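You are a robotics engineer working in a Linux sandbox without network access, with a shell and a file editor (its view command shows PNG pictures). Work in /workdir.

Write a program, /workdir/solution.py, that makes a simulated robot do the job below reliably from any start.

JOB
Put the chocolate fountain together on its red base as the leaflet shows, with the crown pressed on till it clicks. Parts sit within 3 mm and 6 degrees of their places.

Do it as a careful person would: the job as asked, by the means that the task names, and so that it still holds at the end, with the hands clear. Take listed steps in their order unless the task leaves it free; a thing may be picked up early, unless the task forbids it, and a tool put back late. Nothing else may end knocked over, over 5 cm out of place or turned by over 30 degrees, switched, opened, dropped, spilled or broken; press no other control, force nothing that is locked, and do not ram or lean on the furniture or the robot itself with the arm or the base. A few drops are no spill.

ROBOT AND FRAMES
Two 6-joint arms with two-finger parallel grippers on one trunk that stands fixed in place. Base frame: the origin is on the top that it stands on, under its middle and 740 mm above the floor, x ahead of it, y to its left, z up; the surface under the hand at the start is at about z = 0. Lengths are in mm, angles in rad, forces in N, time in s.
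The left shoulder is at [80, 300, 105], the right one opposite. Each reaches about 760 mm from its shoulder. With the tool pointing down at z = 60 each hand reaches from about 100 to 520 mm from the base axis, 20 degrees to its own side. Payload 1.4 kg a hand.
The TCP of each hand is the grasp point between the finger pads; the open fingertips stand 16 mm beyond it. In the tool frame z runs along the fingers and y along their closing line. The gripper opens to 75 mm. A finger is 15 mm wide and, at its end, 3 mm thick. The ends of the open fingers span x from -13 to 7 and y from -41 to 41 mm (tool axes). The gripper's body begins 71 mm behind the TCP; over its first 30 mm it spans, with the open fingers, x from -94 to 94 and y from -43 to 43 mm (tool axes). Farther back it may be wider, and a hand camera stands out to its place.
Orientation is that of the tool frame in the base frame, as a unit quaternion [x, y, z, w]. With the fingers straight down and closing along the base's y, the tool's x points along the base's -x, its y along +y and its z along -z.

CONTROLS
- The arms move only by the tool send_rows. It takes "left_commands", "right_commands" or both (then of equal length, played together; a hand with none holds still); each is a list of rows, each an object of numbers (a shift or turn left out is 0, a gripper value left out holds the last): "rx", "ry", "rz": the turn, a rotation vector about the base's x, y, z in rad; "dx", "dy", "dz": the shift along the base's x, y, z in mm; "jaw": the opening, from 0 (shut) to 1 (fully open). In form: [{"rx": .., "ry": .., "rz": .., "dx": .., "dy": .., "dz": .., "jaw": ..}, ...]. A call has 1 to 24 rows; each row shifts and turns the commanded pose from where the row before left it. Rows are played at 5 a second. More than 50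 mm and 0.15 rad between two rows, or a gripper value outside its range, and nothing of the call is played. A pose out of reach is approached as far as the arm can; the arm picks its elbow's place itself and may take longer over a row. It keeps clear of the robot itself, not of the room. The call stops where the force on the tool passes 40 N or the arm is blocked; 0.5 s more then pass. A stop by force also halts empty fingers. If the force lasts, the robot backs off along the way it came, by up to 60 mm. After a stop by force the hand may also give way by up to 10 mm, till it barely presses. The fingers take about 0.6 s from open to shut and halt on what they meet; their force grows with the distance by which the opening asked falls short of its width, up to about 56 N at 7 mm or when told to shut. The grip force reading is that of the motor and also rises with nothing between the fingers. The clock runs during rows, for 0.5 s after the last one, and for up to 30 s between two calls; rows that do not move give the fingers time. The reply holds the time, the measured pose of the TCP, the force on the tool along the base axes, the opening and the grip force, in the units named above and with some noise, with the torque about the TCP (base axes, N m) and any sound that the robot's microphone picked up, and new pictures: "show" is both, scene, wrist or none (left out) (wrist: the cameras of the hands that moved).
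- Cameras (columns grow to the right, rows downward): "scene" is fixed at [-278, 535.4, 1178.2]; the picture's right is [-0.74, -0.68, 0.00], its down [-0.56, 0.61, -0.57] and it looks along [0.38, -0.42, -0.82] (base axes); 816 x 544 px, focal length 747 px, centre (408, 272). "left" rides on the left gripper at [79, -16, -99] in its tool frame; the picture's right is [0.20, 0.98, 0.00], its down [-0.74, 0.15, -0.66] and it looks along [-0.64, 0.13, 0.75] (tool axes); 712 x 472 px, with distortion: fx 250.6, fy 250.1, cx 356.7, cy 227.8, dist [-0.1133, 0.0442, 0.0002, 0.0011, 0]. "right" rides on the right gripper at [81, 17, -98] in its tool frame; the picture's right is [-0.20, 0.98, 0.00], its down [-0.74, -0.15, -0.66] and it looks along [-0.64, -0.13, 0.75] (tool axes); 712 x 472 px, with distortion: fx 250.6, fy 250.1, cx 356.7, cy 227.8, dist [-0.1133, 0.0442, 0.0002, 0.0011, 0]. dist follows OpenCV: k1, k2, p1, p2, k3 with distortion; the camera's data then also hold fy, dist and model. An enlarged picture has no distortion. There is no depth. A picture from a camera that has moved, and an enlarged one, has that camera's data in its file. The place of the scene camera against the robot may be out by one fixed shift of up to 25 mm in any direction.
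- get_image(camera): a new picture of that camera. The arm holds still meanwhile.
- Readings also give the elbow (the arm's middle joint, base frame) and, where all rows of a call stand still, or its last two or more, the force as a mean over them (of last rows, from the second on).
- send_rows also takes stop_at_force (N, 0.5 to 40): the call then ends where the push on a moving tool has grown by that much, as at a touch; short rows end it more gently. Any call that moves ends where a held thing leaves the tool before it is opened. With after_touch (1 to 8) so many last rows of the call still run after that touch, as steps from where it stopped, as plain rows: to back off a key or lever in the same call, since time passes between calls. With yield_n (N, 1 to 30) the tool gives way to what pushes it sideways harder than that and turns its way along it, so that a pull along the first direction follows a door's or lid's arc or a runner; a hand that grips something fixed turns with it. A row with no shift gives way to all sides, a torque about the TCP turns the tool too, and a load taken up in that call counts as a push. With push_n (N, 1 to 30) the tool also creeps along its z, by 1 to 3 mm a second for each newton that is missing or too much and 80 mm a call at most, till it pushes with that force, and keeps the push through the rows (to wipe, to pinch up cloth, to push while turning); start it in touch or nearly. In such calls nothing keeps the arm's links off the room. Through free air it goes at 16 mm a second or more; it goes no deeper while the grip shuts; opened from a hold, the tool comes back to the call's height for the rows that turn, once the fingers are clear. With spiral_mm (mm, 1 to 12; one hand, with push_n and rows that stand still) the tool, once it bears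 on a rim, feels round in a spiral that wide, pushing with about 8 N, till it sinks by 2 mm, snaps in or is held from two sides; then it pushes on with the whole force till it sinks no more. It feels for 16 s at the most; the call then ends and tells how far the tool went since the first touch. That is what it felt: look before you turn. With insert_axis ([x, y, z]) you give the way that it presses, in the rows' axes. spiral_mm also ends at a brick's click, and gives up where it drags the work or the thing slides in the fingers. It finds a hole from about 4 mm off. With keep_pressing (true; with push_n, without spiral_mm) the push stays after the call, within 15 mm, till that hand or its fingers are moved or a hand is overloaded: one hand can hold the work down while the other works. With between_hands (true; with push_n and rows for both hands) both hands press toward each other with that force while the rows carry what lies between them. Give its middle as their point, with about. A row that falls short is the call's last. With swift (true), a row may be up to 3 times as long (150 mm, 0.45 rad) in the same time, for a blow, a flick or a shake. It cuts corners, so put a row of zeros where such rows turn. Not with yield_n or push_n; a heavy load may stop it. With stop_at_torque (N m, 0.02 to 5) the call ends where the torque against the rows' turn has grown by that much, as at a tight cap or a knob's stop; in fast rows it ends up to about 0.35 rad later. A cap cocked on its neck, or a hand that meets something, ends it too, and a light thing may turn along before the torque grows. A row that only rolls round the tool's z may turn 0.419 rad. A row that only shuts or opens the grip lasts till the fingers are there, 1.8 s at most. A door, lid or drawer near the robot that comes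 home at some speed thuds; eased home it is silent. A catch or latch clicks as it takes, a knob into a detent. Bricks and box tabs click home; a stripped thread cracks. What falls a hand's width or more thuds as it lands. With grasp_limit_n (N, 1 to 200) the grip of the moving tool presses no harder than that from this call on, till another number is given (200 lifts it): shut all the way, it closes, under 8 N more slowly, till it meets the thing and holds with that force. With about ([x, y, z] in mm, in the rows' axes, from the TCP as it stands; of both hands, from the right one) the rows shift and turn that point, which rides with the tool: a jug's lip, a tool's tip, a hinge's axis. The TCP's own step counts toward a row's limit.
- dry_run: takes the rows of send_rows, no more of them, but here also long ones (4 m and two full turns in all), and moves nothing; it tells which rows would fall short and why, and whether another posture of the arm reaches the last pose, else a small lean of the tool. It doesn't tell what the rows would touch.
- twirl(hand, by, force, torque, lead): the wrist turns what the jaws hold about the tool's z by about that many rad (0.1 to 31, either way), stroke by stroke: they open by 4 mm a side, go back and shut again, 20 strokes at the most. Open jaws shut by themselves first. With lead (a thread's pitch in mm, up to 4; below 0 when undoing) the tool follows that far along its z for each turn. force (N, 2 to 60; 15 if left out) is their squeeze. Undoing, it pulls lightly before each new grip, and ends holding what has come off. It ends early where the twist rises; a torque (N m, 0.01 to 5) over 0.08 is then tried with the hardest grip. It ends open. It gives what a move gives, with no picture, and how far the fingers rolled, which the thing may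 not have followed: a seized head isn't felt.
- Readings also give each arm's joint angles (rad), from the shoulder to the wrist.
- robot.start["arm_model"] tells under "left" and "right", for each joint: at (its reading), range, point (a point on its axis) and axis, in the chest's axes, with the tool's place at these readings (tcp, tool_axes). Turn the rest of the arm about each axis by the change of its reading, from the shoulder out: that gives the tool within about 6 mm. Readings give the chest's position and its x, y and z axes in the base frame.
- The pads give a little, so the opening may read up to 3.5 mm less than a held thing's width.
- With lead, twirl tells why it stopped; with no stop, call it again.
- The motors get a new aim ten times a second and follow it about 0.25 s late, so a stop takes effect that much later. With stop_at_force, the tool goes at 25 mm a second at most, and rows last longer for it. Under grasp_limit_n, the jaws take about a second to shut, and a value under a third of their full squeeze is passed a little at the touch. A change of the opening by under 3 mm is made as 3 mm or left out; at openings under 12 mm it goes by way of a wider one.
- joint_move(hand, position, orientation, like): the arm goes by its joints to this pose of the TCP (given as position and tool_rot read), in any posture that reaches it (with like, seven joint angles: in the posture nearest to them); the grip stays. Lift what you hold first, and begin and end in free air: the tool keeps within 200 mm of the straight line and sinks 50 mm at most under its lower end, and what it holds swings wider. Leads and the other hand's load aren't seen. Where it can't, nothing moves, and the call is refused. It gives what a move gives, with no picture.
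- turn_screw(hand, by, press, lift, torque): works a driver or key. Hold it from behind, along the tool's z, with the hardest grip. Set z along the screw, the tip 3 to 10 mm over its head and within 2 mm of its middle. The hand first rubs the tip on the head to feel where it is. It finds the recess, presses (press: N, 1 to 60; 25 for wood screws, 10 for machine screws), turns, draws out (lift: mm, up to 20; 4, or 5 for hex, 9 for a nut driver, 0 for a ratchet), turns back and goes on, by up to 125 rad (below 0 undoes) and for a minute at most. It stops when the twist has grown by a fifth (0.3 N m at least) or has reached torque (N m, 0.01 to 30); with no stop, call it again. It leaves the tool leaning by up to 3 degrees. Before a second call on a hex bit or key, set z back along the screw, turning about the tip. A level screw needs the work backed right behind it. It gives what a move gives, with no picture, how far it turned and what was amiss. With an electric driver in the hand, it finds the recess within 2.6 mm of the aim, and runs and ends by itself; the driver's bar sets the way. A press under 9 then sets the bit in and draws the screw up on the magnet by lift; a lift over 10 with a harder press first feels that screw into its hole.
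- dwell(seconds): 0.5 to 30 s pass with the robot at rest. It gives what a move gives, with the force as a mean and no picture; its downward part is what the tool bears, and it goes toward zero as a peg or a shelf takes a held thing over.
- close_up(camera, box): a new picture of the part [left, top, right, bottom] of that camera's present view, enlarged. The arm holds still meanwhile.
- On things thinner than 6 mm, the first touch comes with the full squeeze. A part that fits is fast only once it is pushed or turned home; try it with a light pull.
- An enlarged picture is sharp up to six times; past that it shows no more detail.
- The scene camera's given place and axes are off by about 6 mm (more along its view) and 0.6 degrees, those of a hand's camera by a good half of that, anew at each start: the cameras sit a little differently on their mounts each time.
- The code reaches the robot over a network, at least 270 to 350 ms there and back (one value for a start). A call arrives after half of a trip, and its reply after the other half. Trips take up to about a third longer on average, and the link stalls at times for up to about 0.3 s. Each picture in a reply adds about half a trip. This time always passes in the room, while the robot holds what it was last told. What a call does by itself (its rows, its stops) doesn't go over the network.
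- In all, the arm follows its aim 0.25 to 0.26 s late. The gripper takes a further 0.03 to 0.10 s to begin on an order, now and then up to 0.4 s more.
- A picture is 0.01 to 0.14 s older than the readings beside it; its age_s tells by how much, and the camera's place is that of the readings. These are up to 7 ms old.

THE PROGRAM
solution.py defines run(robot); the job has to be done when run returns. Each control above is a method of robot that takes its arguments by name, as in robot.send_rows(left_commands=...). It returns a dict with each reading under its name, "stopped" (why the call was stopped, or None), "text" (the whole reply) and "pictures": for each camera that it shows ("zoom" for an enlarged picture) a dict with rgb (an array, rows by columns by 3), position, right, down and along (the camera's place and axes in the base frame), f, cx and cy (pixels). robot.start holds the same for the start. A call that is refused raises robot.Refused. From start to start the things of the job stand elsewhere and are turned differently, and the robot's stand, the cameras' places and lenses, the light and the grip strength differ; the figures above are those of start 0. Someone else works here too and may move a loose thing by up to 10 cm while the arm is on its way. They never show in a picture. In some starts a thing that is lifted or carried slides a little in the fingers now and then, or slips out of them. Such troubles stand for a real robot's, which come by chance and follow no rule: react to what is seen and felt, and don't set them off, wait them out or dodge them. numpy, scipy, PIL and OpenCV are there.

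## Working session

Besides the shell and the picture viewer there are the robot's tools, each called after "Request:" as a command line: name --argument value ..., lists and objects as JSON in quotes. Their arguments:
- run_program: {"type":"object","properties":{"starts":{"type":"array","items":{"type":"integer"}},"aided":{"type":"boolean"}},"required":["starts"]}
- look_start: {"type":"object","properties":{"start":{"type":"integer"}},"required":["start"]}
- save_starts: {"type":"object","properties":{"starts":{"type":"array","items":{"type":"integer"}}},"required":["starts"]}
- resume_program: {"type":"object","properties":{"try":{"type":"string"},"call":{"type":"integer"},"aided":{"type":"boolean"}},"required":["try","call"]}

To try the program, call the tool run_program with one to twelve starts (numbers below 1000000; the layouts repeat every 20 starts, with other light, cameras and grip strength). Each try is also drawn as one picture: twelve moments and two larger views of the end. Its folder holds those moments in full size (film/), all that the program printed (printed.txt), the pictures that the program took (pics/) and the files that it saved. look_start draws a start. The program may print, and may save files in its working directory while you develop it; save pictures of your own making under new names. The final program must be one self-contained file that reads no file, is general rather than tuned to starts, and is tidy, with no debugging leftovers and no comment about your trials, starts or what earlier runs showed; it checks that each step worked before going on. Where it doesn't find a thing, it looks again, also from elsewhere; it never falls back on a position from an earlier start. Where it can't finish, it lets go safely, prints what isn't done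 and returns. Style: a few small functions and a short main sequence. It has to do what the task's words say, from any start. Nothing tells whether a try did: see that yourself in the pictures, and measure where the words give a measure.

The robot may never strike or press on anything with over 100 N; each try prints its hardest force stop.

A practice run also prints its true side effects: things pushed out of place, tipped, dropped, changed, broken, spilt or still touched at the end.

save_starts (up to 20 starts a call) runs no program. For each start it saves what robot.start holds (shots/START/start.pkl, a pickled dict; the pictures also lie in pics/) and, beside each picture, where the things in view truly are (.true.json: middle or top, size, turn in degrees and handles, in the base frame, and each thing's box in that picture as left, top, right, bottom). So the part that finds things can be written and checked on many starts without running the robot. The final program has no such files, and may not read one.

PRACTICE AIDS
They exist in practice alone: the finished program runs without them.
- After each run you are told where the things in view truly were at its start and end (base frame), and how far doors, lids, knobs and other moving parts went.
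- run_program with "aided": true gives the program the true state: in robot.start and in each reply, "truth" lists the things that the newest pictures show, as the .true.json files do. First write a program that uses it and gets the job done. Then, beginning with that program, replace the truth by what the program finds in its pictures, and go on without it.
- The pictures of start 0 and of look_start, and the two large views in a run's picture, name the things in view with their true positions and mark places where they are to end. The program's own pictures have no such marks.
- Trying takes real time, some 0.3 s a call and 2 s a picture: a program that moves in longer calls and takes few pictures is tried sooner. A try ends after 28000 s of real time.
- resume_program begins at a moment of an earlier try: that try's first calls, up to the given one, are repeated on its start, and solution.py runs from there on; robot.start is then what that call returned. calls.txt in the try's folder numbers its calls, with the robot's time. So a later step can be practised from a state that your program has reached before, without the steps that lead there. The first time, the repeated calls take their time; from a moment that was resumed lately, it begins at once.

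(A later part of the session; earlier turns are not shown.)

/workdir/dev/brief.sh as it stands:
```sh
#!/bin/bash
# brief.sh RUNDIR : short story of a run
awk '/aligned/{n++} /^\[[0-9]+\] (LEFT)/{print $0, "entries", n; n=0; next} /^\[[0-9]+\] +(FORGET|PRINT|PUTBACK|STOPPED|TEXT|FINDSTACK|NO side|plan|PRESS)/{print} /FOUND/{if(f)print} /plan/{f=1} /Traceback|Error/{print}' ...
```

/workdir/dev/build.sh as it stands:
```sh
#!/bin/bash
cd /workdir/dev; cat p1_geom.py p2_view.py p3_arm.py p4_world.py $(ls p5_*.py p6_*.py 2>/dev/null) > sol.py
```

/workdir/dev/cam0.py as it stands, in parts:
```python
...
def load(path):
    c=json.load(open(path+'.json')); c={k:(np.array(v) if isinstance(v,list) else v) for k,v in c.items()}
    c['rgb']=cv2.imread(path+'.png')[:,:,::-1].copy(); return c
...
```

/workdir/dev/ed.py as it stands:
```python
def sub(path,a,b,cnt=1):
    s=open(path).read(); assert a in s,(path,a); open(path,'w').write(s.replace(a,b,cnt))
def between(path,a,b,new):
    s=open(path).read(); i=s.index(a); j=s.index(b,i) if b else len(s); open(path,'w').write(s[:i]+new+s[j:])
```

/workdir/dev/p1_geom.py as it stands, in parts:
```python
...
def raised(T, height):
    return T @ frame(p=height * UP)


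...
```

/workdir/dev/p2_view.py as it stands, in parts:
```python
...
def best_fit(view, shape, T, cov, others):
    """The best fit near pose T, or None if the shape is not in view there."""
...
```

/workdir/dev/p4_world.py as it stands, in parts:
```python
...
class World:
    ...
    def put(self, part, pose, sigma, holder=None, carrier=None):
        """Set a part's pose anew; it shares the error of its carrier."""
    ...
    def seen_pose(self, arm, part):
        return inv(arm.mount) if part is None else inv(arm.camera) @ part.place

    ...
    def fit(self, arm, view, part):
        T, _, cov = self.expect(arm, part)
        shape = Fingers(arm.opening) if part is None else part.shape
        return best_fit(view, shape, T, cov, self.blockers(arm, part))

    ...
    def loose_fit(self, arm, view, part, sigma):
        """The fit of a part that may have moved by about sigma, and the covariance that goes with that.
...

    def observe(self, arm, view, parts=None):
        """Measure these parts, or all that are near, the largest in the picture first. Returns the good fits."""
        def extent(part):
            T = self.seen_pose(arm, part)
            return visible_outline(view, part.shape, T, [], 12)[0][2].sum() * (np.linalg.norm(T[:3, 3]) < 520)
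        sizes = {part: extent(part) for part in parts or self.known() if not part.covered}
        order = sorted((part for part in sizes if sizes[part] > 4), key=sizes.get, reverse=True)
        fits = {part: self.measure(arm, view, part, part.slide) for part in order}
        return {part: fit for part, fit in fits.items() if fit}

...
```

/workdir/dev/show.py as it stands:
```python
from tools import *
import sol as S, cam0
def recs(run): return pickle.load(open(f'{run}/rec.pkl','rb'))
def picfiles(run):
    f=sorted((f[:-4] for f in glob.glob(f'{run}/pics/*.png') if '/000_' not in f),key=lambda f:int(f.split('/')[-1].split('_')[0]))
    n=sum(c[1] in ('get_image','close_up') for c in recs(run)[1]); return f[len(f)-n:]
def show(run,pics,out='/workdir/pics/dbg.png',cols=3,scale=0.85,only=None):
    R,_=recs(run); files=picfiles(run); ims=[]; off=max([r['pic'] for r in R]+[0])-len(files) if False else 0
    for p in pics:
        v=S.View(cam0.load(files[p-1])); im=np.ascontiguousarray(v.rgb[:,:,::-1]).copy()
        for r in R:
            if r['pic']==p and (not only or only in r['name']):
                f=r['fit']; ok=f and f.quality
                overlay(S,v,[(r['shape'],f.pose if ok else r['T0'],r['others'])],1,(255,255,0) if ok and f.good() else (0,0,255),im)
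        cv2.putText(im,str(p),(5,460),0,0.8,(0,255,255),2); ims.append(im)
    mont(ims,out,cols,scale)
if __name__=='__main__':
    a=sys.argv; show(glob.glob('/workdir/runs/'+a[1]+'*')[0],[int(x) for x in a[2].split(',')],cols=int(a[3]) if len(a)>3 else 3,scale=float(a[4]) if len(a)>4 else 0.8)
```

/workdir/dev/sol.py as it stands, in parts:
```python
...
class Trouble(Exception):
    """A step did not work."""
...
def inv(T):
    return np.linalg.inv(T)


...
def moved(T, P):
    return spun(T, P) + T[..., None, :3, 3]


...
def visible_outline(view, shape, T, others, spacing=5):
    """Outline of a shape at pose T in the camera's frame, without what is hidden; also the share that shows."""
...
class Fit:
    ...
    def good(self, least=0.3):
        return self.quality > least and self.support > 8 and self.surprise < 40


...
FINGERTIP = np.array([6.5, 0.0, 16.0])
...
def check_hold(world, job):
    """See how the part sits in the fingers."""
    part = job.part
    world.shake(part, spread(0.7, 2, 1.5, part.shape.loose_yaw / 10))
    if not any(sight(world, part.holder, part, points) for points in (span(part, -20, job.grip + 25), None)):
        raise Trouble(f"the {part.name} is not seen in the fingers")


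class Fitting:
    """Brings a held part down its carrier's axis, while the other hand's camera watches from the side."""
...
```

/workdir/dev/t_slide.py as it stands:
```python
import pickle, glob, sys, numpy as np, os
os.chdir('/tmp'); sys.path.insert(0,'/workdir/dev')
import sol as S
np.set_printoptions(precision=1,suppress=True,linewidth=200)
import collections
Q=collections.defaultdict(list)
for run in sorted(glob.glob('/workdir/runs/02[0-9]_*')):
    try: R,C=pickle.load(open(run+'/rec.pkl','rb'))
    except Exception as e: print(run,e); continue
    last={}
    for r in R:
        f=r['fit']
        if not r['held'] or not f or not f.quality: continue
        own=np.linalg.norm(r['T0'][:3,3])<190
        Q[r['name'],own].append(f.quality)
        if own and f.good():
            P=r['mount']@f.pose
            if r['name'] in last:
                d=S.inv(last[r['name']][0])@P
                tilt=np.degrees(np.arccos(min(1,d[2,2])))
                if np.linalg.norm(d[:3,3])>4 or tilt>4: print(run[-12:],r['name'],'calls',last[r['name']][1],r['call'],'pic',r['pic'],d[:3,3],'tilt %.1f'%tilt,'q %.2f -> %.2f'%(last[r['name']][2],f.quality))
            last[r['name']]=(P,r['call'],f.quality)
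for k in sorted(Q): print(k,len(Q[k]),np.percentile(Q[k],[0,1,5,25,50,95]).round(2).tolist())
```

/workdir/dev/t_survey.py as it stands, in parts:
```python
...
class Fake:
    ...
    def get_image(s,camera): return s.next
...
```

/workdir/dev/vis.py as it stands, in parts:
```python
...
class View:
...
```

```bash
cd /workdir/dev; ./brief.sh ../runs/034_start1007; awk '/plan tower/{f=1} /LEFT tower/{f=0} f' ../runs/034_start1007/log.txt | grep -v "step \| fit p[0-9]* . \(basin\|base\|large\|middle\|first\|second\|small\|crown\)" | cut -c1-200 | head -70
```

```text
[36] plan basin left [ 42.    1.2 -64.6] [299.2 392.6   5.1]
[107] LEFT basin True rel [-0.2  0.  69.3] tilt [ 0.2 -0.1] world [283.2 147.1  69.4] [0.  0.3] entries 1
[107] plan auger right [36.  33.8 63.5] [369.8 -92.4   5.1]
[190] LEFT auger True rel [ 0.2 -0.2 90.4] tilt [0.1 0.1] world [283.5 147.6  90.6] [ 0.2 -0. ] entries 1
[190] plan tower left [ 29.   -5.7 -64.4] [368.3 -15.4   4.8]
[298] LEFT tower True rel [-0.1 -0.2 73.7] tilt [ 0.3 -0.1] world [283.8 148.   74. ] [0.1 0.3] entries 2
[298] plan large tier right [ 33.  -14.4  63.5] [ 254.2 -206.7    5. ]
[395] LEFT large tier True rel [ 0.5 -0.  47.2] tilt [0.  0.2] world [283.4 148.4 121.3] [ 0.  -0.2] entries 1
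[395] plan first sleeve left [ 37.  -76.5 -54.3] [ 369.6 -168.3    4.5]
[485] LEFT first sleeve True rel [ 0.2 -0.6 80.7] tilt [-0.2 -0. ] world [284.6 148.5 154.8] [ 0.1 -0.2] entries 1
[485] plan middle tier left [ 37.  -41.5 -34.1] [251.3 -52.6   5.2]
[560] LEFT middle tier True rel [-0.2 -0.2 93.2] tilt [0.  0.1] world [283.3 148.4 167. ] [0.2 0.2] entries 1
[560] plan second sleeve left [ 41.  -60.3 -34.2] [ 370.  -242.2    4.7]
[639] LEFT second sleeve True rel [  0.6  -0.6 127. ] tilt [-0.2  0.1] world [285.2 148.9 200.6] [-0.2 -0. ] entries 1
[639] plan small tier left [ 37.   39.8 -34. ] [361.4 551.3   5.2]
[713] LEFT small tier True rel [  0.7  -0.  139.3] tilt [-0.   0.1] world [285.6 147.4 213.1] [0.1 0.2] entries 1
[713] plan crown left [ 52.   54.  -34.2] [246.7 556.6   5.1]
[783] TEXT heard: snap
[784]   PRESS None h 175.3 off [1.7 0.3] tilt [-0.6  0.4] lag [-1.8  1.5 -2.4] F [-0.6 -0.2  4.3]
[793] LEFT crown True rel [  0.6   0.  175.7] tilt [0.  0.1] world [284.7 147.  249.5] [0.1 0.2] entries 1
[800] PRINT The fountain is put together.
[190] plan tower left [ 29.   -5.7 -64.4] [368.3 -15.4   4.8]
[193]   travelled right [ 240.3 -426.1  290. ] miss [2.3 0.9 1.9]
[194]   jaws left (62,) -> 61.9 0.0
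[197]   travelled left [285.4  -7.1 108.3] miss [0.2 0.2 0. ]
[199]     fit p48 l tower q0.68 n114 t1.00 s5 sh0.90 ok d [ 2.9 -3.9  8.2 -1.2 -0.6  0.2] sd [3.7 4.3 3.8] at [371.4 -19.2  13. ]
[199]     fit p48 l auger q0.38 n10 t1.00 s2 sh0.24 ok d [-0.   0.7 -0.1 -0.1 -0.1  0.1] sd [1.  1.2 0.4] at [283.8 148.2  90.4]
[202]     fit p49 l tower q0.64 n202 t1.00 s0 sh0.68 ok d [-0.  -0.   0.5 -0.   0.   0. ] sd [2.2 1.8 1. ] at [369.2 -15.4   5.2]
[205]     fit p50 l tower q0.71 n214 t0.96 s0 sh0.64 ok d [-0.6  0.3  0.1 -0.1  0.   0. ] sd [2.  1.6 0.9] at [368.7 -15.    4.9]
[206]   jaws left (0,) -> 31.1 50.4
[206] TAKE tower 31.1 [79.1  1.4 52.4] [0.1 0.1]
[209]     fit p51 l tower* q0.66 n158 t1.00 s1 sh0.49 ok d [ 0.  -1.4  0.1  0.1  0.   0. ] sd [1.9 1.7 2.3] at [368.6 -18.5  40.3]
[209]     fit p51 l tower* q0.66 n158 t1.00 s1 sh0.49 ok d [ 0.  -1.4  0.1  0.1  0.   0. ] sd [ 2.2  2.  15.2] at [368.6 -18.5  40.3]
[209]  HOLD 31.1 [78.9  0.1 52.6] [368.6 -18.5  40.3] [0.2 0. ]
[212]   travelled left [281.3 154.9 374.8] miss [ 46.9 -69.8 -13. ]
[214]     fit p52 l tower* q0.62 n150 t1.00 s0 sh0.49 ok d [-0.   0.   0.1 -0.1 -0.2  0. ] sd [1.4 0.7 2.1] at [333.2  79.7 267.3]
[214]     fit p52 l tower* q0.62 n150 t1.00 s0 sh0.49 ok d [-0.   0.   0.1 -0.1 -0.3  0. ] sd [ 1.7  1.2 15.2] at [333.2  79.7 267.3]
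[214]  HOLD 31.1 [78.9  0.1 52.5] [333.2  79.7 267.3] [0.3 0.5]
[219]   jaws right (75,) -> 74.5 0.1
[219]   side view right [120.1   8.  199.3] far 215 angle 105
[222]   travelled right [237.3  47.8 207.8] miss [-1.6 -4.1 -1.3]
[224]     fit p53 r auger q0.29 n19 t1.00 s2 sh0.64 ok d [ 1.7  0.4 -0.8  0.   0.1 -0.4] sd [1.8 0.8 1.1] at [284.7 149.   89.7]
[225]     fit p54 l tower* q0.73 n170 t1.00 s0 sh0.49 ok d [-0.1  0.1  0.   0.1 -0.  -0. ] sd [1.2 0.5 1.2] at [283.8 149.3 279.5]
[225]     fit p54 l tower* q0.73 n170 t1.00 s0 sh0.49 ok d [-0.1  0.1  0.   0.1 -0.  -0. ] sd [ 1.6  1.1 15. ] at [283.8 149.3 279.5]
[226]   look h 279.3 off [-1.3 -0. ] tilt [ 0.8 -0.1] -> h 279.3 off [-1.4  0. ] tilt [ 0.8 -0.2] tower [291.0, 150.0, 377.0] z281 t1 base [290.0, 150.0, 54.0] z0 t0
[227]     fit p56 r auger q0.47 n68 t1.00 s1 sh0.71 ok d [ 1.1  0.3 -0.5 -0.1  0.   0.1] sd [1.6 0.7 0.9] at [284.3 149.   90. ]
[235]   lowered (186, 12, 0.3, 9) True h 185.3 off [-0.1  0.7] tilt [ 0.1 -0.3] lag [-3.   1.9 -4.3] F [0.2 1.2 2. ]
[238]     fit p57 l tower* q0.69 n158 t1.00 s0 sh0.49 ok d [-0.   0.   0.1 -0.   0.   0. ] sd [1.2 0.5 1.2] at [284.1 149.  185. ]
[238]     fit p57 l tower* q0.68 n158 t1.00 s0 sh0.49 ok d [-0.   0.   0.1 -0.   0.   0. ] sd [ 1.6  1.1 15. ] at [284.1 149.  185. ]
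[239]     fit p58 r tower* q0.66 n25 t0.69 s4 sh0.13 ok d [-0.  -0.8  1.5  0.4  0.6  0.1] sd [4.  2.9 3.4] at [284.4 148.2 186.5]
[239]     fit p58 r tower* q0.74 n27 t0.69 s1 sh0.13 ok d [-0.1 -0.7  1.2  0.7  1.3 -0. ] sd [ 4.1  3.1 17.1] at [284.3 148.3 186.3]
[239]     fit p58 r auger q0.54 n42 t1.00 s2 sh0.41 ok d [ 1.1  0.7 -0.5 -0.1 -0.   0.2] sd [1.6 0.7 0.9] at [284.1 149.4  90. ]
[239]   look h 184.9 off [-0.8  0.2] tilt [-0.  -0.3] -> h 186.1 off [0.9 1.5] tilt [0.9 0.9] tower [291.0, 152.0, 282.0] z187 t1 base [290.0, 150.0, 54.0] z0 t0
[242]     fit p59 l tower* q0.66 n151 t1.00 s1 sh0.49 ok d [-0.2  0.  -1.5  0.8 -0.8  0. ] sd [1.5 1.1 7.2] at [282.5 149.2 183.4]
[242]     fit p59 l tower* q0.66 n152 t1.00 s0 sh0.49 ok d [-0.1  0.  -1.5  0.8 -0.9  0. ] sd [ 1.8  1.5 16.6] at [282.5 149.2 183.4]
[243]     fit p60 r tower* q0.69 n27 t0.78 s1 sh0.14 ok d [ 0.  -0.4  0.3  0.   0.4  0. ] sd [3.3 1.8 1.1] at [282.3 148.6 185.1]
[243]     fit p60 r tower* q0.71 n28 t0.78 s0 sh0.14 ok d [ 0.4 -0.2  0.1 -0.1  0.9  0. ] sd [ 3.5  2.1 16.8] at [282.5 148.9 185. ]
[243]     fit p60 r auger q0.44 n34 t1.00 s4 sh0.41 ok d [ 0.9  0.7 -0.5 -0.2 -0.1  0.1] sd [1.6 0.7 0.9] at [283.4 149.7  90.1]
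[243]   look h 184.6 off [-1.  -0.4] tilt [0.2 0.2] -> h 185.0 off [-0.9 -1.4] tilt [-0.2 -0.1] tower [288.0, 152.0, 281.0] z185 t1 base [290.0, 150.0, 54.0] z0 t0
[244]   aligned (184,) [-0.5  1.  -0. ] h 184.7 off [-1.2 -0. ] tilt [-0.2 -0. ] lag [-3.   1.8 -4.9] F [ 0.4 -1.5 -1.4]
[247]   lowered (179.5, 2.2, 0.2) True h 180.1 off [-0.2  0.3] tilt [-0.2  0.1] lag [-1.7  2.  -3.7] F [-1.  -1.8 -3. ]
[250]   lowered (175, 1.6, 0.2, 5) True h 175.4 off [-1.7 -1. ] tilt [-0.2  0.3] lag [-2.5  0.4 -3.7] F [ 0.3 -0.8 -0.9]
[253]   lowered (170, 2.5, 0.3, 7) True h 169.3 off [ 0.2 -1.3] tilt [-0.3 -0.1] lag [-1.4 -1.2 -3.2] F [0.  1.7 2.6]
[255]     fit p61 l tower* q0.65 n150 t1.00 s0 sh0.49 ok d [-0.2  0.1  0.1  0.1 -0.1  0. ] sd [1.3 0.5 1.2] at [282.2 147.6 169.5]
[255]     fit p61 l tower* q0.65 n150 t1.00 s0 sh0.49 ok d [-0.2  0.1  0.1  0.1 -0.1  0. ] sd [ 1.6  1.1 15. ] at [282.2 147.6 169.5]
[256]     fit p62 r tower* q0.59 n38 t0.82 s10 sh0.22 ok d [ 1.3  2.6 -0.7 -0.1 -0.1 -0. ] sd [2.1 1.2 0.7] at [286.4 153.6 168.8]
[256]     fit p62 r tower* q0.61 n39 t0.82 s3 sh0.22 ok d [ 1.3  2.6 -0.6  0.1 -0.4 -0.1] sd [ 2.4  1.6 16.8] at [286.4 153.6 168.9]
[256]     fit p62 r auger q0.37 n35 t1.00 s1 sh0.50 ok d [ 0.2  0.2  0.2 -0.1  0.  -0.2] sd [1.5 0.7 0.9] at [283.4 147.8  90.8]
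[256]   look h 169.3 off [ 0.2 -1.3] tilt [-0.3 -0.1] -> h 168.8 off [-3.5  3.5] tilt [-0.4 -0.7] tower [289.0, 153.0, 264.0] z169 t1 base [290.0, 150.0, 54.0] z0 t0
[257]     fit p63 r auger q0.33 n39 t0.99 s1 sh0.58 ok d [ 0.5  0.2 -0.1 -0.1  0.  -0.1] sd [1.5 0.7 0.9] at [283.7 148.   90.5]
[257]     fit p63 r tower* q0.58 n39 t0.78 s1 sh0.22 ok d [ 1.1  0.7 -0.4 -0.  -0.1 -0. ] sd [1.8 0.8 0.4] at [287.1 152.9 168.7]
[257]     fit p63 r tower* q0.58 n39 t0.78 s1 sh0.22 ok d [ 1.4  0.8 -0.3  0.  -0.3 -0. ] sd [ 2.1  1.4 16.8] at [287.3 153.  168.7]
[263]   lowered (96.5, 12, 0.3, 9) True h 96.8 off [-0.1  1.5] tilt [ 0.1 -0.1] lag [-1.9  0.1 -3.1] F [0.6 2.2 2.1]
[267]     fit p64 l tower* q0.63 n146 t1.00 s1 sh0.49 ok d [ 0.9  0.  -0.4 -0.   0.   0. ] sd [1.2 0.5 1.2] at [283.  145.7  95.6]
[267]     fit p64 l tower* q0.63 n146 t1.00 s0 sh0.49 ok d [ 0.9  0.  -0.4 -0.   0.   0. ] sd [ 1.5  1.1 15. ] at [283.  145.7  95.6]
[268]     fit p65 r tower* q0.64 n128 t1.00 s6 sh0.56 ok d [ 1.8 -0.5 -0.3 -0.1  0.  -0. ] sd [1.5 0.9 0.9] at [284.6 146.5  95.9]
[268]     fit p65 r tower* q0.65 n127 t1.00 s1 sh0.55 ok d [ 1.9 -0.5 -0.3 -0.1  0.1 -0. ] sd [ 1.9  1.4 16.8] at [284.6 146.5  95.8]
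[268]   look h 95.5 off [-0.4  0.9] tilt [-0.1 -0.4] -> h 95.9 off [ 1.3 -2. ] tilt [-0.1 -0.4] tower [288.0, 147.0, 191.0] z96 t0 base [290.0, 150.0, 54.0] z0 t0
[273]     fit p66 l tower* q0.63 n147 t1.00 s0 sh0.49 ok d [ 0.1 -0.  -0.2  0.   0.1  0. ] sd [1.2 0.5 1.2] at [285.5 149.3  94.9]
[273]     fit p66 l tower* q0.63 n147 t1.00 s0 sh0.49 ok d [ 0.1 -0.  -0.2  0.   0.1  0. ] sd [ 1.5  1.1 15. ] at [285.5 149.3  94.9]
[274]     fit p67 r tower* q0.66 n128 t1.00 s1 sh0.56 ok d [ 1.   0.5 -0.1 -0.1 -0.  -0. ] sd [1.5 0.8 0.9] at [286.2 150.2  94.9]
[274]     fit p67 r tower* q0.66 n128 t1.00 s0 sh0.56 ok d [ 1.   0.5 -0.1 -0.1  0.  -0. ] sd [ 1.9  1.4 16.8] at [286.2 150.2  94.8]
[274]   look h 94.7 off [-0.9  1.7] tilt [-0.2 -0.4] -> h 94.9 off [-1.   1.7] tilt [-0.1 -0.5] tower [290.0, 151.0, 190.0] z95 t0 base [290.0, 150.0, 54.0] z0 t0
[280]   aligned (94.5,) [-0.5  1.  -0. ] h 95.0 off [-1.1 -1.1] tilt [-0.2  0.2] lag [-2.3  1.8 -3. ] F [-1.5 -1.7 -3.3]
[282]   lowered (90.0, 2.2, 0.2) True h 90.5 off [-1.2 -2. ] tilt [0.1 0.5] lag [-1.7 -0.3 -3.1] F [-0.6 -0.4  0.8]
[285]   lowered (85.5, 1.6, 0.2, 5) True h 85.8 off [-0.1 -0.1] tilt [-0.3  0.2] lag [-0.8 -0.6 -2.8] F [0.4 2.  1. ]
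[288]   lowered (80.5, 2.5, 0.3, 7) True h 79.3 off [-0. -1.] tilt [-0.1  0.2] lag [-0.8 -1.7 -2.6] F [-0.4  2.5  2.2]
[290]     fit p68 l tower* q0.63 n146 t1.00 s0 sh0.49 ok d [ 0.5 -0.  -0.3 -0.   0.   0. ] sd [1.1 0.5 1.2] at [284.4 147.1  80. ]
[290]     fit p68 l tower* q0.63 n145 t1.00 s0 sh0.49 ok d [ 0.5 -0.  -0.3 -0.   0.   0. ] sd [ 1.5  1.1 15. ] at [284.4 147.1  80. ]
[291]     fit p69 r tower* q0.67 n149 t1.00 s3 sh0.58 ok d [ 1.5  1.2 -1.1 -0.  -0.   0. ] sd [1.5 0.8 1. ] at [285.4 149.   79.1]
[291]     fit p69 r tower* q0.67 n149 t1.00 s1 sh0.58 ok d [ 1.5  1.2 -1.1 -0.  -0.  -0. ] sd [ 1.9  1.4 16.8] at [285.4 149.   79. ]
```

```bash
cd /workdir; cat > solution.py <<'E'
import pickle
def run(robot):
    out=[robot.start]
    out.append(robot.get_image(camera="left"))
    out.append(robot.dwell(seconds=0.5))
    pickle.dump(out,open('state.pkl','wb'))
    for k in ('left_position','left_opening','left_grip_force','left_wrist_force'): print(k,out[-1][k])
    for x in out[1].get('truth') or []:
        if 'tower' in x['name'] or 'auger' in x['name']: print(x['name'],x['centre'],x.get('tilt'))
E
```

```text
(no output)
```

Request:
resume_program --try "032_start1007" --call 207 --aided true

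```text
start 1007: the program ran to its end; ended at 320 s after 2 calls; force stops 0; side effects: cf tower is still touched; picture: runs/035_start1007/film.png
truly, at the start (base frame, mm): red fountain base middle [290.0, 150.0, 54.0], turned -90.0 degrees; steel fountain basin middle [307.0, 397.0, 24.0], turned 178.0 degrees; white spiral auger middle [375.0, -90.0, 88.0], turned 180.0 degrees; cream fountain tower middle [375.0, -13.0, 100.0], turned -180.0 degrees; large steel tier middle [260.0, -203.0, 22.0], turned -180.0 degrees; red spacer sleeve middle [375.0, -165.0, 20.0], turned -180.0 degrees; middle steel tier middle [258.0, -50.0, 22.0], turned -180.0 degrees; red spacer sleeve middle [375.0, -238.0, 20.0], turned 180.0 degrees; small steel tier middle [369.0, 554.0, 22.0], turned 178.0 degrees; cream fountain crown middle [254.0, 559.0, 20.0], turned 178.0 degrees; fountain leaflet middle [583.0, 219.0, 133.0], turned -88.0 degrees; brown basin tray middle [309.0, 457.0, 7.0], turned 178.0 degrees; brown tower tray middle [300.0, -125.0, 12.0], turned -180.0 degrees
truly, at the end (base frame, mm): red fountain base middle [290.0, 150.0, 54.0], turned -90.0 degrees; steel fountain basin middle [291.0, 150.0, 89.0], turned 112.0 degrees; white spiral auger middle [290.0, 150.0, 173.0], turned -150.0 degrees; cream fountain tower middle [335.0, 82.0, 289.0], turned 158.0 degrees; large steel tier middle [260.0, -203.0, 22.0], turned -180.0 degrees; red spacer sleeve middle [375.0, -165.0, 20.0], turned -180.0 degrees; middle steel tier middle [258.0, -50.0, 22.0], turned -180.0 degrees; red spacer sleeve middle [375.0, -238.0, 20.0], turned -180.0 degrees; small steel tier middle [369.0, 554.0, 22.0], turned 178.0 degrees; cream fountain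 crown middle [254.0, 559.0, 20.0], turned 178.0 degrees; fountain leaflet middle [583.0, 219.0, 133.0], turned -88.0 degrees; brown tower tray middle [300.0, -125.0, 12.0], turned -180.0 degrees
left_position [330.4, 84.4, 375.4]
left_opening 30.6
left_grip_force 50.3
left_wrist_force [0.9, -2.0, 1.2]
white spiral auger [290.0, 150.0, 173.0] 0
cream fountain tower [336.0, 81.0, 289.0] 2
brown tower tray [300.0, -125.0, 12.0] 0
```

Request:
resume_program --try "032_start1007" --call 202 --aided true

```text
start 1007: the program ran to its end; ended at 311 s after 2 calls; force stops 0; side effects: cf tower is still touched; picture: runs/036_start1007/film.png
truly, at the start (base frame, mm): red fountain base middle [290.0, 150.0, 54.0], turned -90.0 degrees; steel fountain basin middle [307.0, 397.0, 24.0], turned 178.0 degrees; white spiral auger middle [375.0, -90.0, 88.0], turned 180.0 degrees; cream fountain tower middle [375.0, -13.0, 100.0], turned -180.0 degrees; large steel tier middle [260.0, -203.0, 22.0], turned -180.0 degrees; red spacer sleeve middle [375.0, -165.0, 20.0], turned -180.0 degrees; middle steel tier middle [258.0, -50.0, 22.0], turned -180.0 degrees; red spacer sleeve middle [375.0, -238.0, 20.0], turned 180.0 degrees; small steel tier middle [369.0, 554.0, 22.0], turned 178.0 degrees; cream fountain crown middle [254.0, 559.0, 20.0], turned 178.0 degrees; fountain leaflet middle [583.0, 219.0, 133.0], turned -88.0 degrees; brown basin tray middle [309.0, 457.0, 7.0], turned 178.0 degrees; brown tower tray middle [300.0, -125.0, 12.0], turned -180.0 degrees
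truly, at the end (base frame, mm): red fountain base middle [290.0, 150.0, 54.0], turned -90.0 degrees; steel fountain basin middle [291.0, 150.0, 89.0], turned 112.0 degrees; white spiral auger middle [290.0, 150.0, 173.0], turned -150.0 degrees; cream fountain tower middle [375.0, -13.0, 129.0], turned -178.0 degrees; large steel tier middle [260.0, -203.0, 22.0], turned -180.0 degrees; red spacer sleeve middle [375.0, -165.0, 20.0], turned -180.0 degrees; middle steel tier middle [258.0, -50.0, 22.0], turned -180.0 degrees; red spacer sleeve middle [375.0, -238.0, 20.0], turned -180.0 degrees; small steel tier middle [369.0, 554.0, 22.0], turned 178.0 degrees; cream fountain crown middle [254.0, 559.0, 20.0], turned 178.0 degrees; brown tower tray middle [300.0, -125.0, 12.0], turned -180.0 degrees; fountain leaflet middle [583.0, 219.0, 133.0], turned -88.0 degrees
left_position [362.8, -19.5, 148.8]
left_opening 30.8
left_grip_force 50.3
left_wrist_force [0.6, -0.7, -3.1]
white spiral auger [290.0, 150.0, 173.0] 0
cream fountain tower [375.0, -13.0, 129.0] 1
brown tower tray [300.0, -125.0, 12.0] 0
```

```bash
cd /workdir/dev; ls ../runs/035_start1007/pics ../runs/036_start1007/pics; python3 - <<'E'
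import cv2,numpy as np,glob
ims=[]
for r in ('036','035'):
    d=f'../runs/{r}_start1007/pics/'
    for f in sorted(glob.glob(d+'*.png')): ims.append(cv2.resize(cv2.imread(f)[::-1,::-1],(712,472)))
cv2.imwrite('../pics/m1.png',np.vstack([np.hstack(ims[:2]),np.hstack(ims[2:4])]))
E
mkdir -p keep; cp -r ../runs/033_start1007/pics keep/p033; cp -r ../runs/035_start1007/pics keep/p035; cp -r ../runs/036_start1007/pics keep/p036
```

```text
../runs/035_start1007/pics:
243_zoom.json
243_zoom.png
244_left.json
244_left.png

../runs/036_start1007/pics:
237_zoom.json
237_zoom.png
238_left.json
238_left.png
```

View /workdir/pics/m1.png

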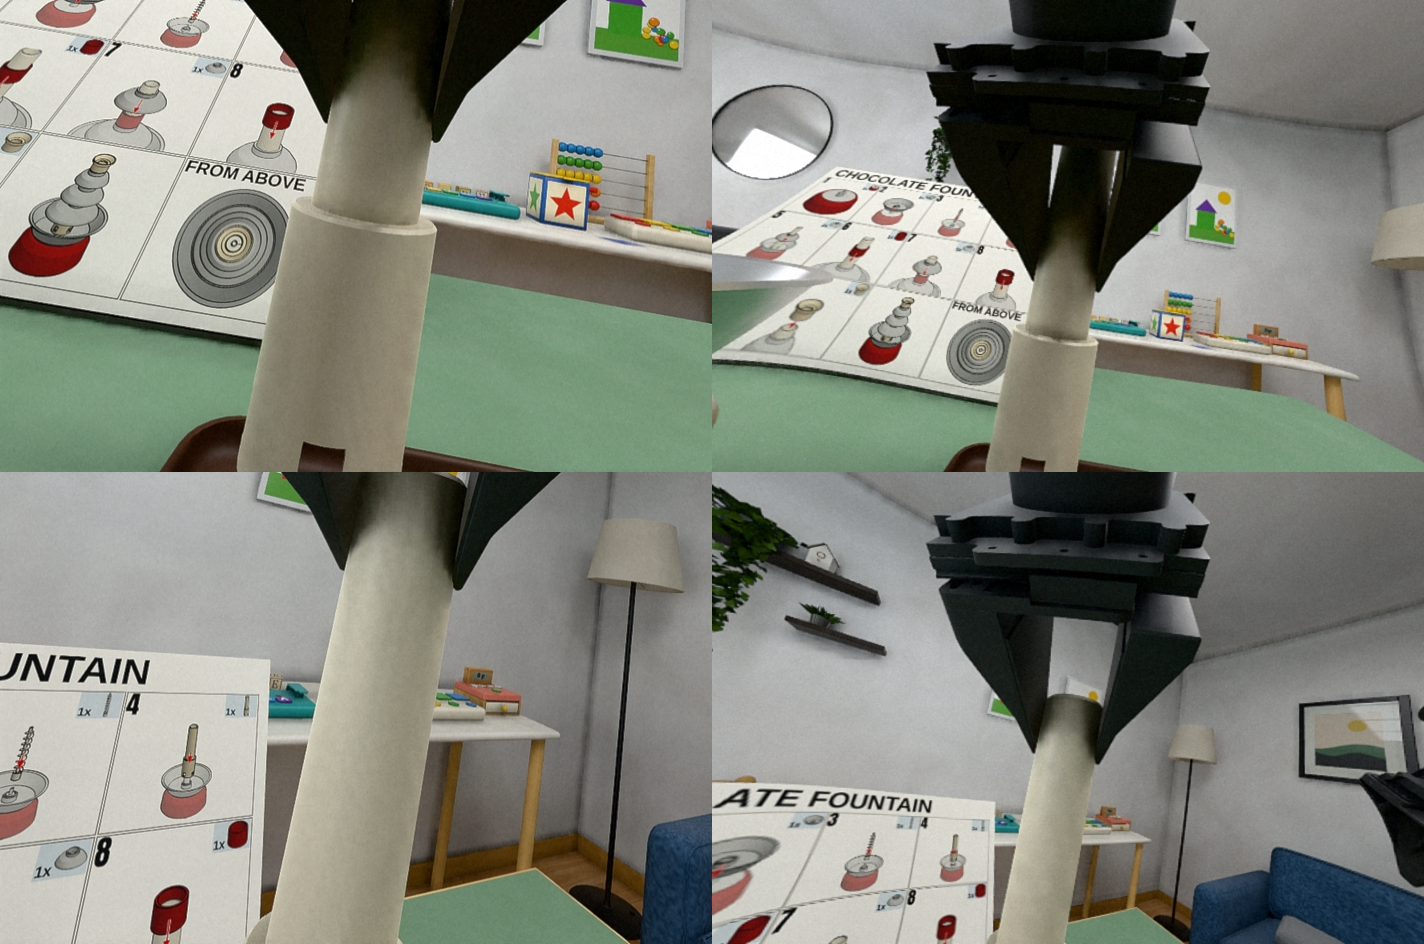

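```bash
cd /workdir/runs; for f in 0[12][0-9]_*/printed.txt 03[0-4]_*/printed.txt; do case $f in 029*|028*) continue;; esac; grep -H "slipped\|no longer\|not seen in" $f; done | cut -c1-120; ls -d 0[12][0-9]_* 03[0-4]_* | wc -l; cd ../dev; python3 t_slide.py 2>&1 | grep -v "No such" | cut -c1-170 | tail -70
```

```text
015_start103/printed.txt:[295] the large tier is not seen in the fingers
015_start104/printed.txt:[624] the crown is not seen in the fingers
018_start316/printed.txt:[556] the small tier slipped out of the fingers
019_start409/printed.txt:[428] the middle tier slipped out of the fingers
019_start415/printed.txt:[52] the basin slipped out of the fingers
020_start406/printed.txt:[284] the large tier slipped out of the fingers
023_start600/printed.txt:[54] the basin slipped out of the fingers
024_start605/printed.txt:[440] the large tier is no longer seen in its place
024_start607/printed.txt:[67] the basin slipped out of the fingers
027_start803/printed.txt:[311] the large tier slipped out of the fingers
027_start803/printed.txt:[514] the middle tier slipped out of the fingers
027_start811/printed.txt:[69] the basin slipped out of the fingers
031_start911/printed.txt:[477] the middle tier slipped out of the fingers
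032_start1006/printed.txt:the basin slipped out of the fingers
032_start1007/printed.txt:the auger is no longer seen in its place
032_start1008/printed.txt:the middle tier slipped out of the fingers
170
020_start210 second sleeve calls 480 489 pic 125 [ 1.  -0.   1.1] tilt 4.5 q 0.62 -> 0.59
020_start406 tower calls 196 210 pic 57 [-2.2 -1.8 -3.4] tilt 1.5 q 0.59 -> 0.60
020_start502 crown calls 629 637 pic 157 [ 1.8 -0.6 -0.1] tilt 4.6 q 0.74 -> 0.59
020_start513 tower calls 185 190 pic 52 [-0.1  0.1 -4.5] tilt 0.3 q 0.66 -> 0.55
021_start501 tower calls 175 180 pic 20 [ 0.5  0.1 22. ] tilt 0.7 q 0.66 -> 0.31
021_start501 tower calls 180 180 pic 20 [  0.5   0.2 -21.8] tilt 0.7 q 0.31 -> 0.64
023_start607 large tier calls 315 321 pic 85 [-1.6  1.4 -0.4] tilt 4.4 q 0.72 -> 0.63
023_start607 large tier calls 321 332 pic 87 [-1.5  1.7 -0.6] tilt 4.4 q 0.63 -> 0.64
027_start801 small tier calls 664 670 pic 133 [ 0.   0.5 -4.2] tilt 0.8 q 0.65 -> 0.60
027_start803 tower calls 254 266 pic 61 [-0.3  0.  -5.5] tilt 0.5 q 0.45 -> 0.47
027_start804 second sleeve calls 551 561 pic 122 [-0.2 -0.1  1. ] tilt 4.7 q 0.61 -> 0.51
027_start804 second sleeve calls 561 561 pic 122 [ 0.4  0.1 -1. ] tilt 4.6 q 0.51 -> 0.59
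027_start804 second sleeve calls 561 563 pic 124 [-0.2 -0.1  1. ] tilt 4.6 q 0.59 -> 0.51
027_start804 second sleeve calls 563 563 pic 124 [ 0.6  0.2 -1. ] tilt 4.7 q 0.51 -> 0.61
027_start804 second sleeve calls 563 573 pic 126 [-0.5 -0.2  1. ] tilt 4.7 q 0.61 -> 0.55
('auger', np.False_) 504 [0.14, 0.23, 0.29, 0.39, 0.5, 0.61]
('auger', np.True_) 590 [0.25, 0.3, 0.38, 0.46, 0.5, 0.63]
('basin', np.False_) 608 [0.15, 0.27, 0.33, 0.44, 0.52, 0.77]
('basin', np.True_) 626 [0.55, 0.57, 0.61, 0.67, 0.72, 0.81]
('crown', np.False_) 490 [0.31, 0.34, 0.4, 0.5, 0.55, 0.76]
('crown', np.True_) 596 [0.45, 0.47, 0.49, 0.54, 0.6, 0.76]
('first sleeve', np.False_) 540 [0.4, 0.45, 0.57, 0.7, 0.76, 0.88]
('first sleeve', np.True_) 638 [0.55, 0.62, 0.66, 0.71, 0.78, 0.91]
('large tier', np.False_) 482 [0.12, 0.39, 0.49, 0.6, 0.65, 0.76]
('large tier', np.True_) 594 [0.51, 0.54, 0.57, 0.63, 0.68, 0.77]
('middle tier', np.False_) 474 [0.36, 0.42, 0.5, 0.6, 0.66, 0.76]
('middle tier', np.True_) 596 [0.48, 0.52, 0.54, 0.61, 0.64, 0.79]
('second sleeve', np.False_) 518 [0.27, 0.32, 0.43, 0.62, 0.73, 0.87]
('second sleeve', np.True_) 626 [0.46, 0.51, 0.57, 0.63, 0.67, 0.88]
('small tier', np.False_) 490 [0.22, 0.41, 0.49, 0.59, 0.65, 0.75]
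('small tier', np.True_) 608 [0.41, 0.45, 0.48, 0.54, 0.6, 0.75]
('tower', np.False_) 880 [0.25, 0.36, 0.43, 0.55, 0.61, 0.79]
('tower', np.True_) 924 [0.29, 0.43, 0.46, 0.51, 0.55, 0.68]
```

```bash
cd /workdir/dev; cat > t_1007.py <<'E'
from show import *
run='/workdir/runs/034_start1007'; R,_=recs(run)
r=[r for r in R if r['pic']==52 and r['name']=='tower']
print(len(r),[np.sqrt(np.diag(x['cov']))[:3] for x in r])
for name in ('p036/237_zoom','p036/238_left','p035/243_zoom','p035/244_left','p033/261_left'):
    v=S.View(cam0.load('/workdir/dev/keep/'+name)); print(name)
    x=r[1]; fingers=x['others'][-6:]
    for drop in (0,20,40,60,80,100):
        T=S.raised(x['T0'],-drop); f=S.best_fit(v,x['shape'],T,x['cov'],fingers)
        if f and f.quality: print('  ',drop,'q%.2f n%.0f s%.0f sh%.2f t%.2f'%(f.quality,f.support,f.surprise,f.share,f.tint),(S.inv(x['T0'])@f.pose)[:3,3])
E
python3 t_1007.py
```

```text
2 [array([0.81, 2.16, 1.32]), array([ 2.89, 14.65,  3.35])]
p036/237_zoom
   0 q0.70 n162 s1 sh0.48 t1.00 [-0.52 -1.22 -7.73]
   20 q0.70 n162 s1 sh0.48 t1.00 [-0.52 -1.22 -7.73]
   40 q0.70 n162 s5 sh0.48 t1.00 [-0.51 -1.21 -7.73]
   60 q0.70 n162 s13 sh0.48 t1.00 [-0.51 -1.21 -7.73]
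   80 q0.34 n79 s9 sh0.48 t1.00 [ -0.25  -1.02 -35.13]
   100 q0.27 n62 s11 sh0.48 t1.00 [ -0.11  -0.95 -50.93]
p036/238_left
   0 q0.57 n83 s1 sh0.50 t0.97 [-0.37 -0.68 -8.04]
   20 q0.55 n79 s1 sh0.49 t0.97 [-0.35 -0.67 -8.04]
   40 q0.56 n81 s5 sh0.50 t0.98 [-0.36 -0.67 -8.04]
   60 q0.56 n79 s12 sh0.49 t0.97 [-0.33 -0.65 -8.04]
   80 q0.35 n51 s12 sh0.50 t0.97 [ -0.1   -0.36 -28.77]
   100 q0.22 n36 s11 sh0.57 t0.86 [  0.29  -0.14 -49.83]
p035/243_zoom
   0 q0.15 n45 s18 sh0.54 t0.98 [ -0.43   0.69 -11.83]
   20 q0.30 n74 s1 sh0.47 t1.00 [  0.29  -0.26 -16.36]
   40 q0.42 n105 s2 sh0.48 t1.00 [  0.94  -0.51 -53.33]
   60 q0.43 n106 s1 sh0.48 t1.00 [  0.86  -0.63 -53.69]
   80 q0.78 n129 s2 sh0.34 t1.00 [  1.38  -0.36 -77.66]
   100 q0.64 n110 s2 sh0.38 t1.00 [   1.74   -0.35 -103.48]
p035/244_left
   0 q0.25 n39 s2 sh0.52 t1.00 [  0.15  -0.73 -15.78]
   20 q0.25 n35 s0 sh0.49 t1.00 [ -0.18  -0.67 -16.  ]
   40 q0.24 n34 s3 sh0.50 t1.00 [  0.06  -0.53 -15.83]
   60 q0.63 n68 s3 sh0.39 t1.00 [  1.36  -0.05 -78.1 ]
   80 q0.63 n67 s1 sh0.39 t1.00 [  1.42   0.02 -78.11]
   100 q0.62 n67 s3 sh0.39 t1.00 [  1.41  -0.01 -78.11]
p033/261_left
   0 q0.27 n29 s31 sh0.43 t0.92 [-5.65  1.66 45.4 ]
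   20 q0.09 n14 s6 sh0.62 t0.94 [-0.38 -0.95 15.78]
   40 q0.41 n63 s2 sh0.54 t1.00 [  0.84  -0.19 -60.04]
   60 q0.72 n77 s2 sh0.39 t1.00 [  0.79  -0.81 -78.02]
   80 q0.71 n76 s1 sh0.39 t1.00 [  0.81  -0.79 -78.02]
   100 q0.71 n76 s3 sh0.39 t1.00 [  0.8   -0.79 -78.03]
```

```bash
cd /workdir/dev; awk '/plan auger/{f=1} /LEFT auger/{f=0} f' ../runs/034_start1007/log.txt | grep "auger" | cut -c1-150 | head -24; python3 - <<'E'
from show import *
run='/workdir/runs/034_start1007'; R,_=recs(run)
p=sorted({r['pic'] for r in R if r['name']=='auger' and r['held']}); print(p)
show(run,p[:6],cols=3,scale=0.7,only='auger')
E
```

```text
[107] plan auger right [36.  33.8 63.5] [369.8 -92.4   5.1]
[115]     fit p31 r auger q0.40 n44 t0.96 s1 sh1.00 ok d [ 0.3  0.2  0.5 -0.1 -0.  -0.6] sd [2.2 1.6 0.8] at [369.3 -92.1   5.5]
[118]     fit p32 r auger q0.70 n166 t0.90 s1 sh0.74 ok d [-1.  -0.   0.3 -0.1 -0.1  0.1] sd [2.1 1.6 0.8] at [368.9 -92.6   5.5]
[121]     fit p33 r auger q0.70 n169 t0.87 s0 sh0.74 ok d [-0.6  0.   0.2 -0.1 -0.1  0.2] sd [1.9 1.5 0.7] at [369.1 -92.5   5.4]
[125] TAKE auger 21.6 [71.7 -0.6 59.7] [-0.1  0.1]
[128]     fit p34 r auger* q0.64 n138 t0.88 s0 sh0.72 ok d [-0.7  0.8  0.2  0.3  0.   1.2] sd [1.9 1.7 2.3] at [371.5 -88.8  44.7]
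[128]     fit p34 r auger* q0.64 n137 t0.87 s0 sh0.72 ok d [-0.8  0.8  0.3  0.3  0.1  2.1] sd [ 2.2  2.  15.2] at [371.4 -88.8  44.8]
[133]     fit p35 r auger* q0.48 n102 t0.79 s0 sh0.72 ok d [ 0.1 -0.2  0.  -0.2 -0.1 -1.1] sd [1.4 0.7 2.2] at [241.8  65.  147. ]
[133]     fit p35 r auger* q0.47 n100 t0.79 s0 sh0.72 ok d [ 0.  -0.2  0.1 -0.2 -0.2 -0.3] sd [ 1.8  1.2 15.2] at [241.7  64.9 147. ]
[147]     fit p36 l auger* q0.39 n23 t1.00 s1 sh0.56 ok d [-0.1 -1.8  0.6  0.1 -0.  -0.1] sd [2.1 1.7 2.9] at [283.5 149.1 161.7]
[147]     fit p36 l auger* q0.40 n24 t1.00 s1 sh0.56 ok d [ 0.4 -1.6  0.5  0.3 -0.6 -2.5] sd [ 2.4  2.1 17. ] at [283.9 148.8 161.7]
[148]     fit p37 r auger* q0.53 n113 t0.75 s0 sh0.77 ok d [ 0.4 -0.1 -0.2 -0.1 -0.1  0.2] sd [1.2 0.5 1.2] at [283.9 149.5 161.4]
[148]     fit p37 r auger* q0.52 n111 t0.74 s0 sh0.76 ok d [ 0.4 -0.1 -0.2 -0.1 -0.   0.8] sd [ 1.6  1.1 15.1] at [283.8 149.5 161.5]
[149]     fit p38 l auger* q0.48 n56 t0.96 s1 sh0.56 ok d [ 0.8  0.3  0.2 -0.1 -0.1 -0.2] sd [1.7 0.6 0.6] at [283.5 149.5 161.9]
[149]     fit p38 l auger* q0.52 n60 t0.97 s1 sh0.56 ok d [ 1.1  0.3  0.2 -0.1 -0.7  0.7] sd [ 2.   1.3 16.8] at [283.6 149.3 162. ]
[149]   look h 161.6 off [2.1 0.8] tilt [-0.3  0.1] -> h 162.0 off [2.3 2. ] tilt [-0.3  0.1] auger [289.0, 153.0, 244.0] z162 t0 base [290.0, 150.0, 
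[152]     fit p39 l auger* q0.67 n20 t0.00 s6 sh0.10 ok d [ 0.5 -0.3 -0.9 -0.  -0.  -0. ] sd [1.6 0.4 0.5] at [284.4 147.7 160.1]
[152]     fit p39 l auger* q0.70 n21 t0.00 s0 sh0.10 ok d [ 1.  -0.2 -0.9  0.1 -0.5 -0.6] sd [ 2.   1.2 16.8] at [284.8 147.4 160. ]
[159]     fit p40 r auger* q0.53 n112 t0.77 s1 sh0.76 ok d [ 0.7 -0.1 -0.4 -0.1 -0.1 -0.7] sd [1.1 0.5 1.2] at [284.4 147.5 113.9]
[159]     fit p40 r auger* q0.53 n113 t0.74 s0 sh0.76 ok d [ 0.7 -0.1 -0.5 -0.1 -0.1 -0.9] sd [ 1.5  1.1 15. ] at [284.4 147.6 113.9]
[160]     fit p41 l auger* q0.57 n62 t0.93 s1 sh0.57 ok d [ 1.5  0.4 -1.  -0.1 -0.1 -0.2] sd [1.6 0.7 0.9] at [285.4 146.1 113.2]
[160]     fit p41 l auger* q0.58 n63 t0.94 s1 sh0.57 ok d [ 1.9  0.4 -1.1 -0.2 -0.3 -2.6] sd [ 1.9  1.3 16.8] at [285.7 145.9 113.1]
[160]   look h 114.5 off [-0.1  0.6] tilt [ 0.3 -0. ] -> h 113.9 off [ 0.3 -0.8] tilt [0.1 0.1] auger [291.0, 150.0, 196.0] z113 t0 base [290.0, 150.0
[163]     fit p42 r auger* q0.54 n115 t0.76 s0 sh0.76 ok d [ 0.5  0.  -0.2  0.  -0.1 -0.6] sd [1.1 0.5 1.2] at [284.  146.8 112.9]
[34, 35, 36, 37, 38, 39, 40, 41, 42, 43, 44, 45]
```

View /workdir/pics/dbg.png

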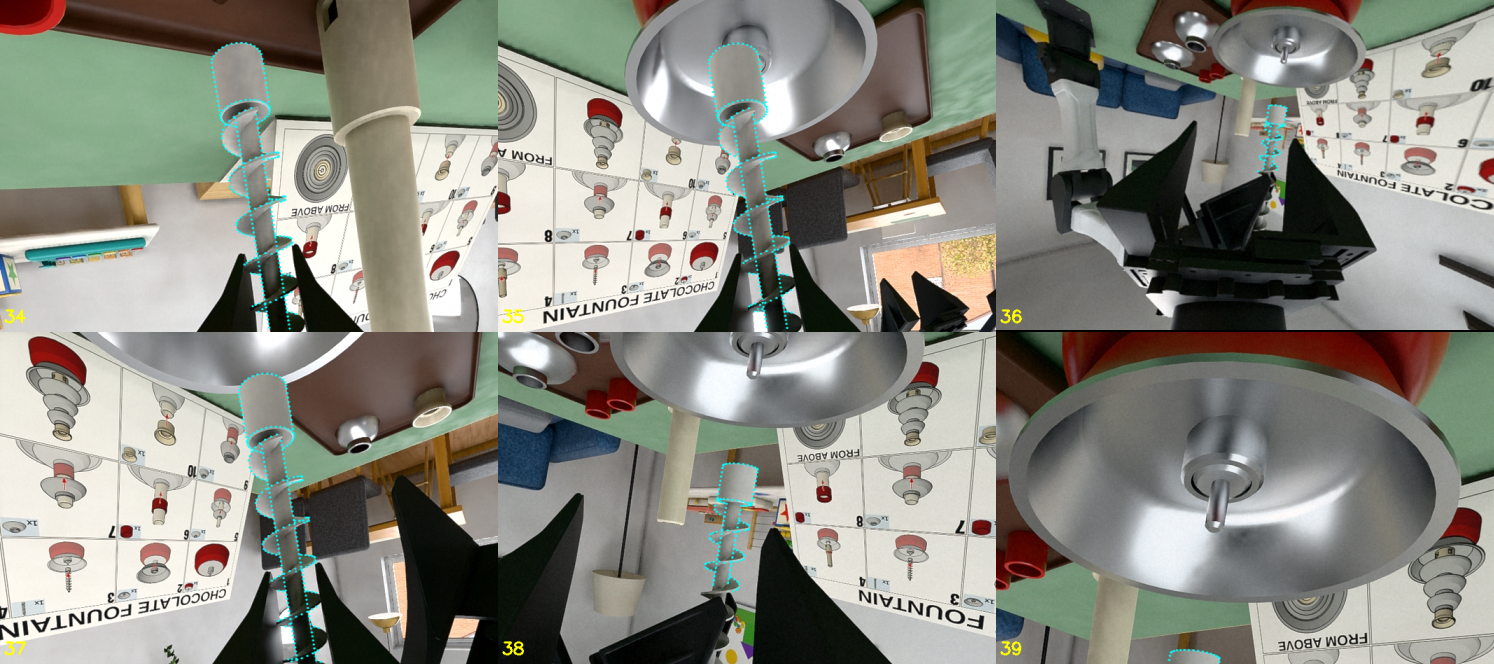

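```bash
cd /workdir/dev; mkdir -p old/v10; cp p*.py sol.py old/v10/; python3 - <<'E'
from ed import sub
sub('p4_world.py','''    def observe(self, arm, view, parts=None):
        """Measure these parts, or all that are near, the largest in the picture first. Returns the good fits."""
        def extent(part):
            T = self.seen_pose(arm, part)
            return visible_outline(view, part.shape, T, [], 12)[0][2].sum() * (np.linalg.norm(T[:3, 3]) < 520)
''','''    def follow_slide(self, arm, view, part):
        """Seek a long part lower down in the fingers, if it is in view but fits poorly where it was held."""
        held, fits = part.pose, []
        for drop in np.arange(0, part.shape.height - 70, 22):
            part.pose = raised(held, -drop)
            fits.append(self.loose_fit(arm, view, part, part.slide)[0])
            if not (fits[0] and fits[0].share > 0.3 and fits[0].quality < 0.48):
                break
        part.pose = held
        best = max(filter(None, fits), key=lambda fit: fit.quality, default=None)
        if best and fits[0] and best.good(max(fits[0].quality + 0.12, 0.42)) and best.support > 30:
            self.put(part, arm.mount @ best.pose, part.slide, holder=arm)

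    def observe(self, arm, view, parts=None):
        """Measure these parts, or all that are near, the largest in the picture first. Returns the good fits."""
        def extent(part):
            T = self.seen_pose(arm, part)
            return visible_outline(view, part.shape, T, [], 12)[0][2].sum() * (np.linalg.norm(T[:3, 3]) < 520)
        if arm.load:
            self.follow_slide(arm, view, arm.load)
''')
sub('p6_job.py','''        raise Trouble(f"the {part.name} is not seen in the fingers")
''','''        raise Trouble(f"the {part.name} is not seen in the fingers")
    if moved(inv(part.pose), FINGERTIP[None])[0, 2] > job.grip + 30:
        raise Trouble(f"the {part.name} has slid too far in the fingers")
''')
E
grep -n "observe(" p*.py; bash build.sh; grep -n "def good" -A2 sol.py
```

```text
p4_world.py:184:    def observe(self, arm, view, parts=None):
p6_job.py:58:        world.forget_absent(arm, view, world.observe(arm, view))
p6_job.py:74:    seen = world.observe(arm, view)
p6_job.py:82:    fits = world.observe(arm, view)
p6_job.py:266:        below.in_place = not eyes or any(below in world.observe(*view) for view in views)
452:    def good(self, least=0.3):
453-        return self.quality > least and self.support > 8 and self.surprise < 40
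454-
```

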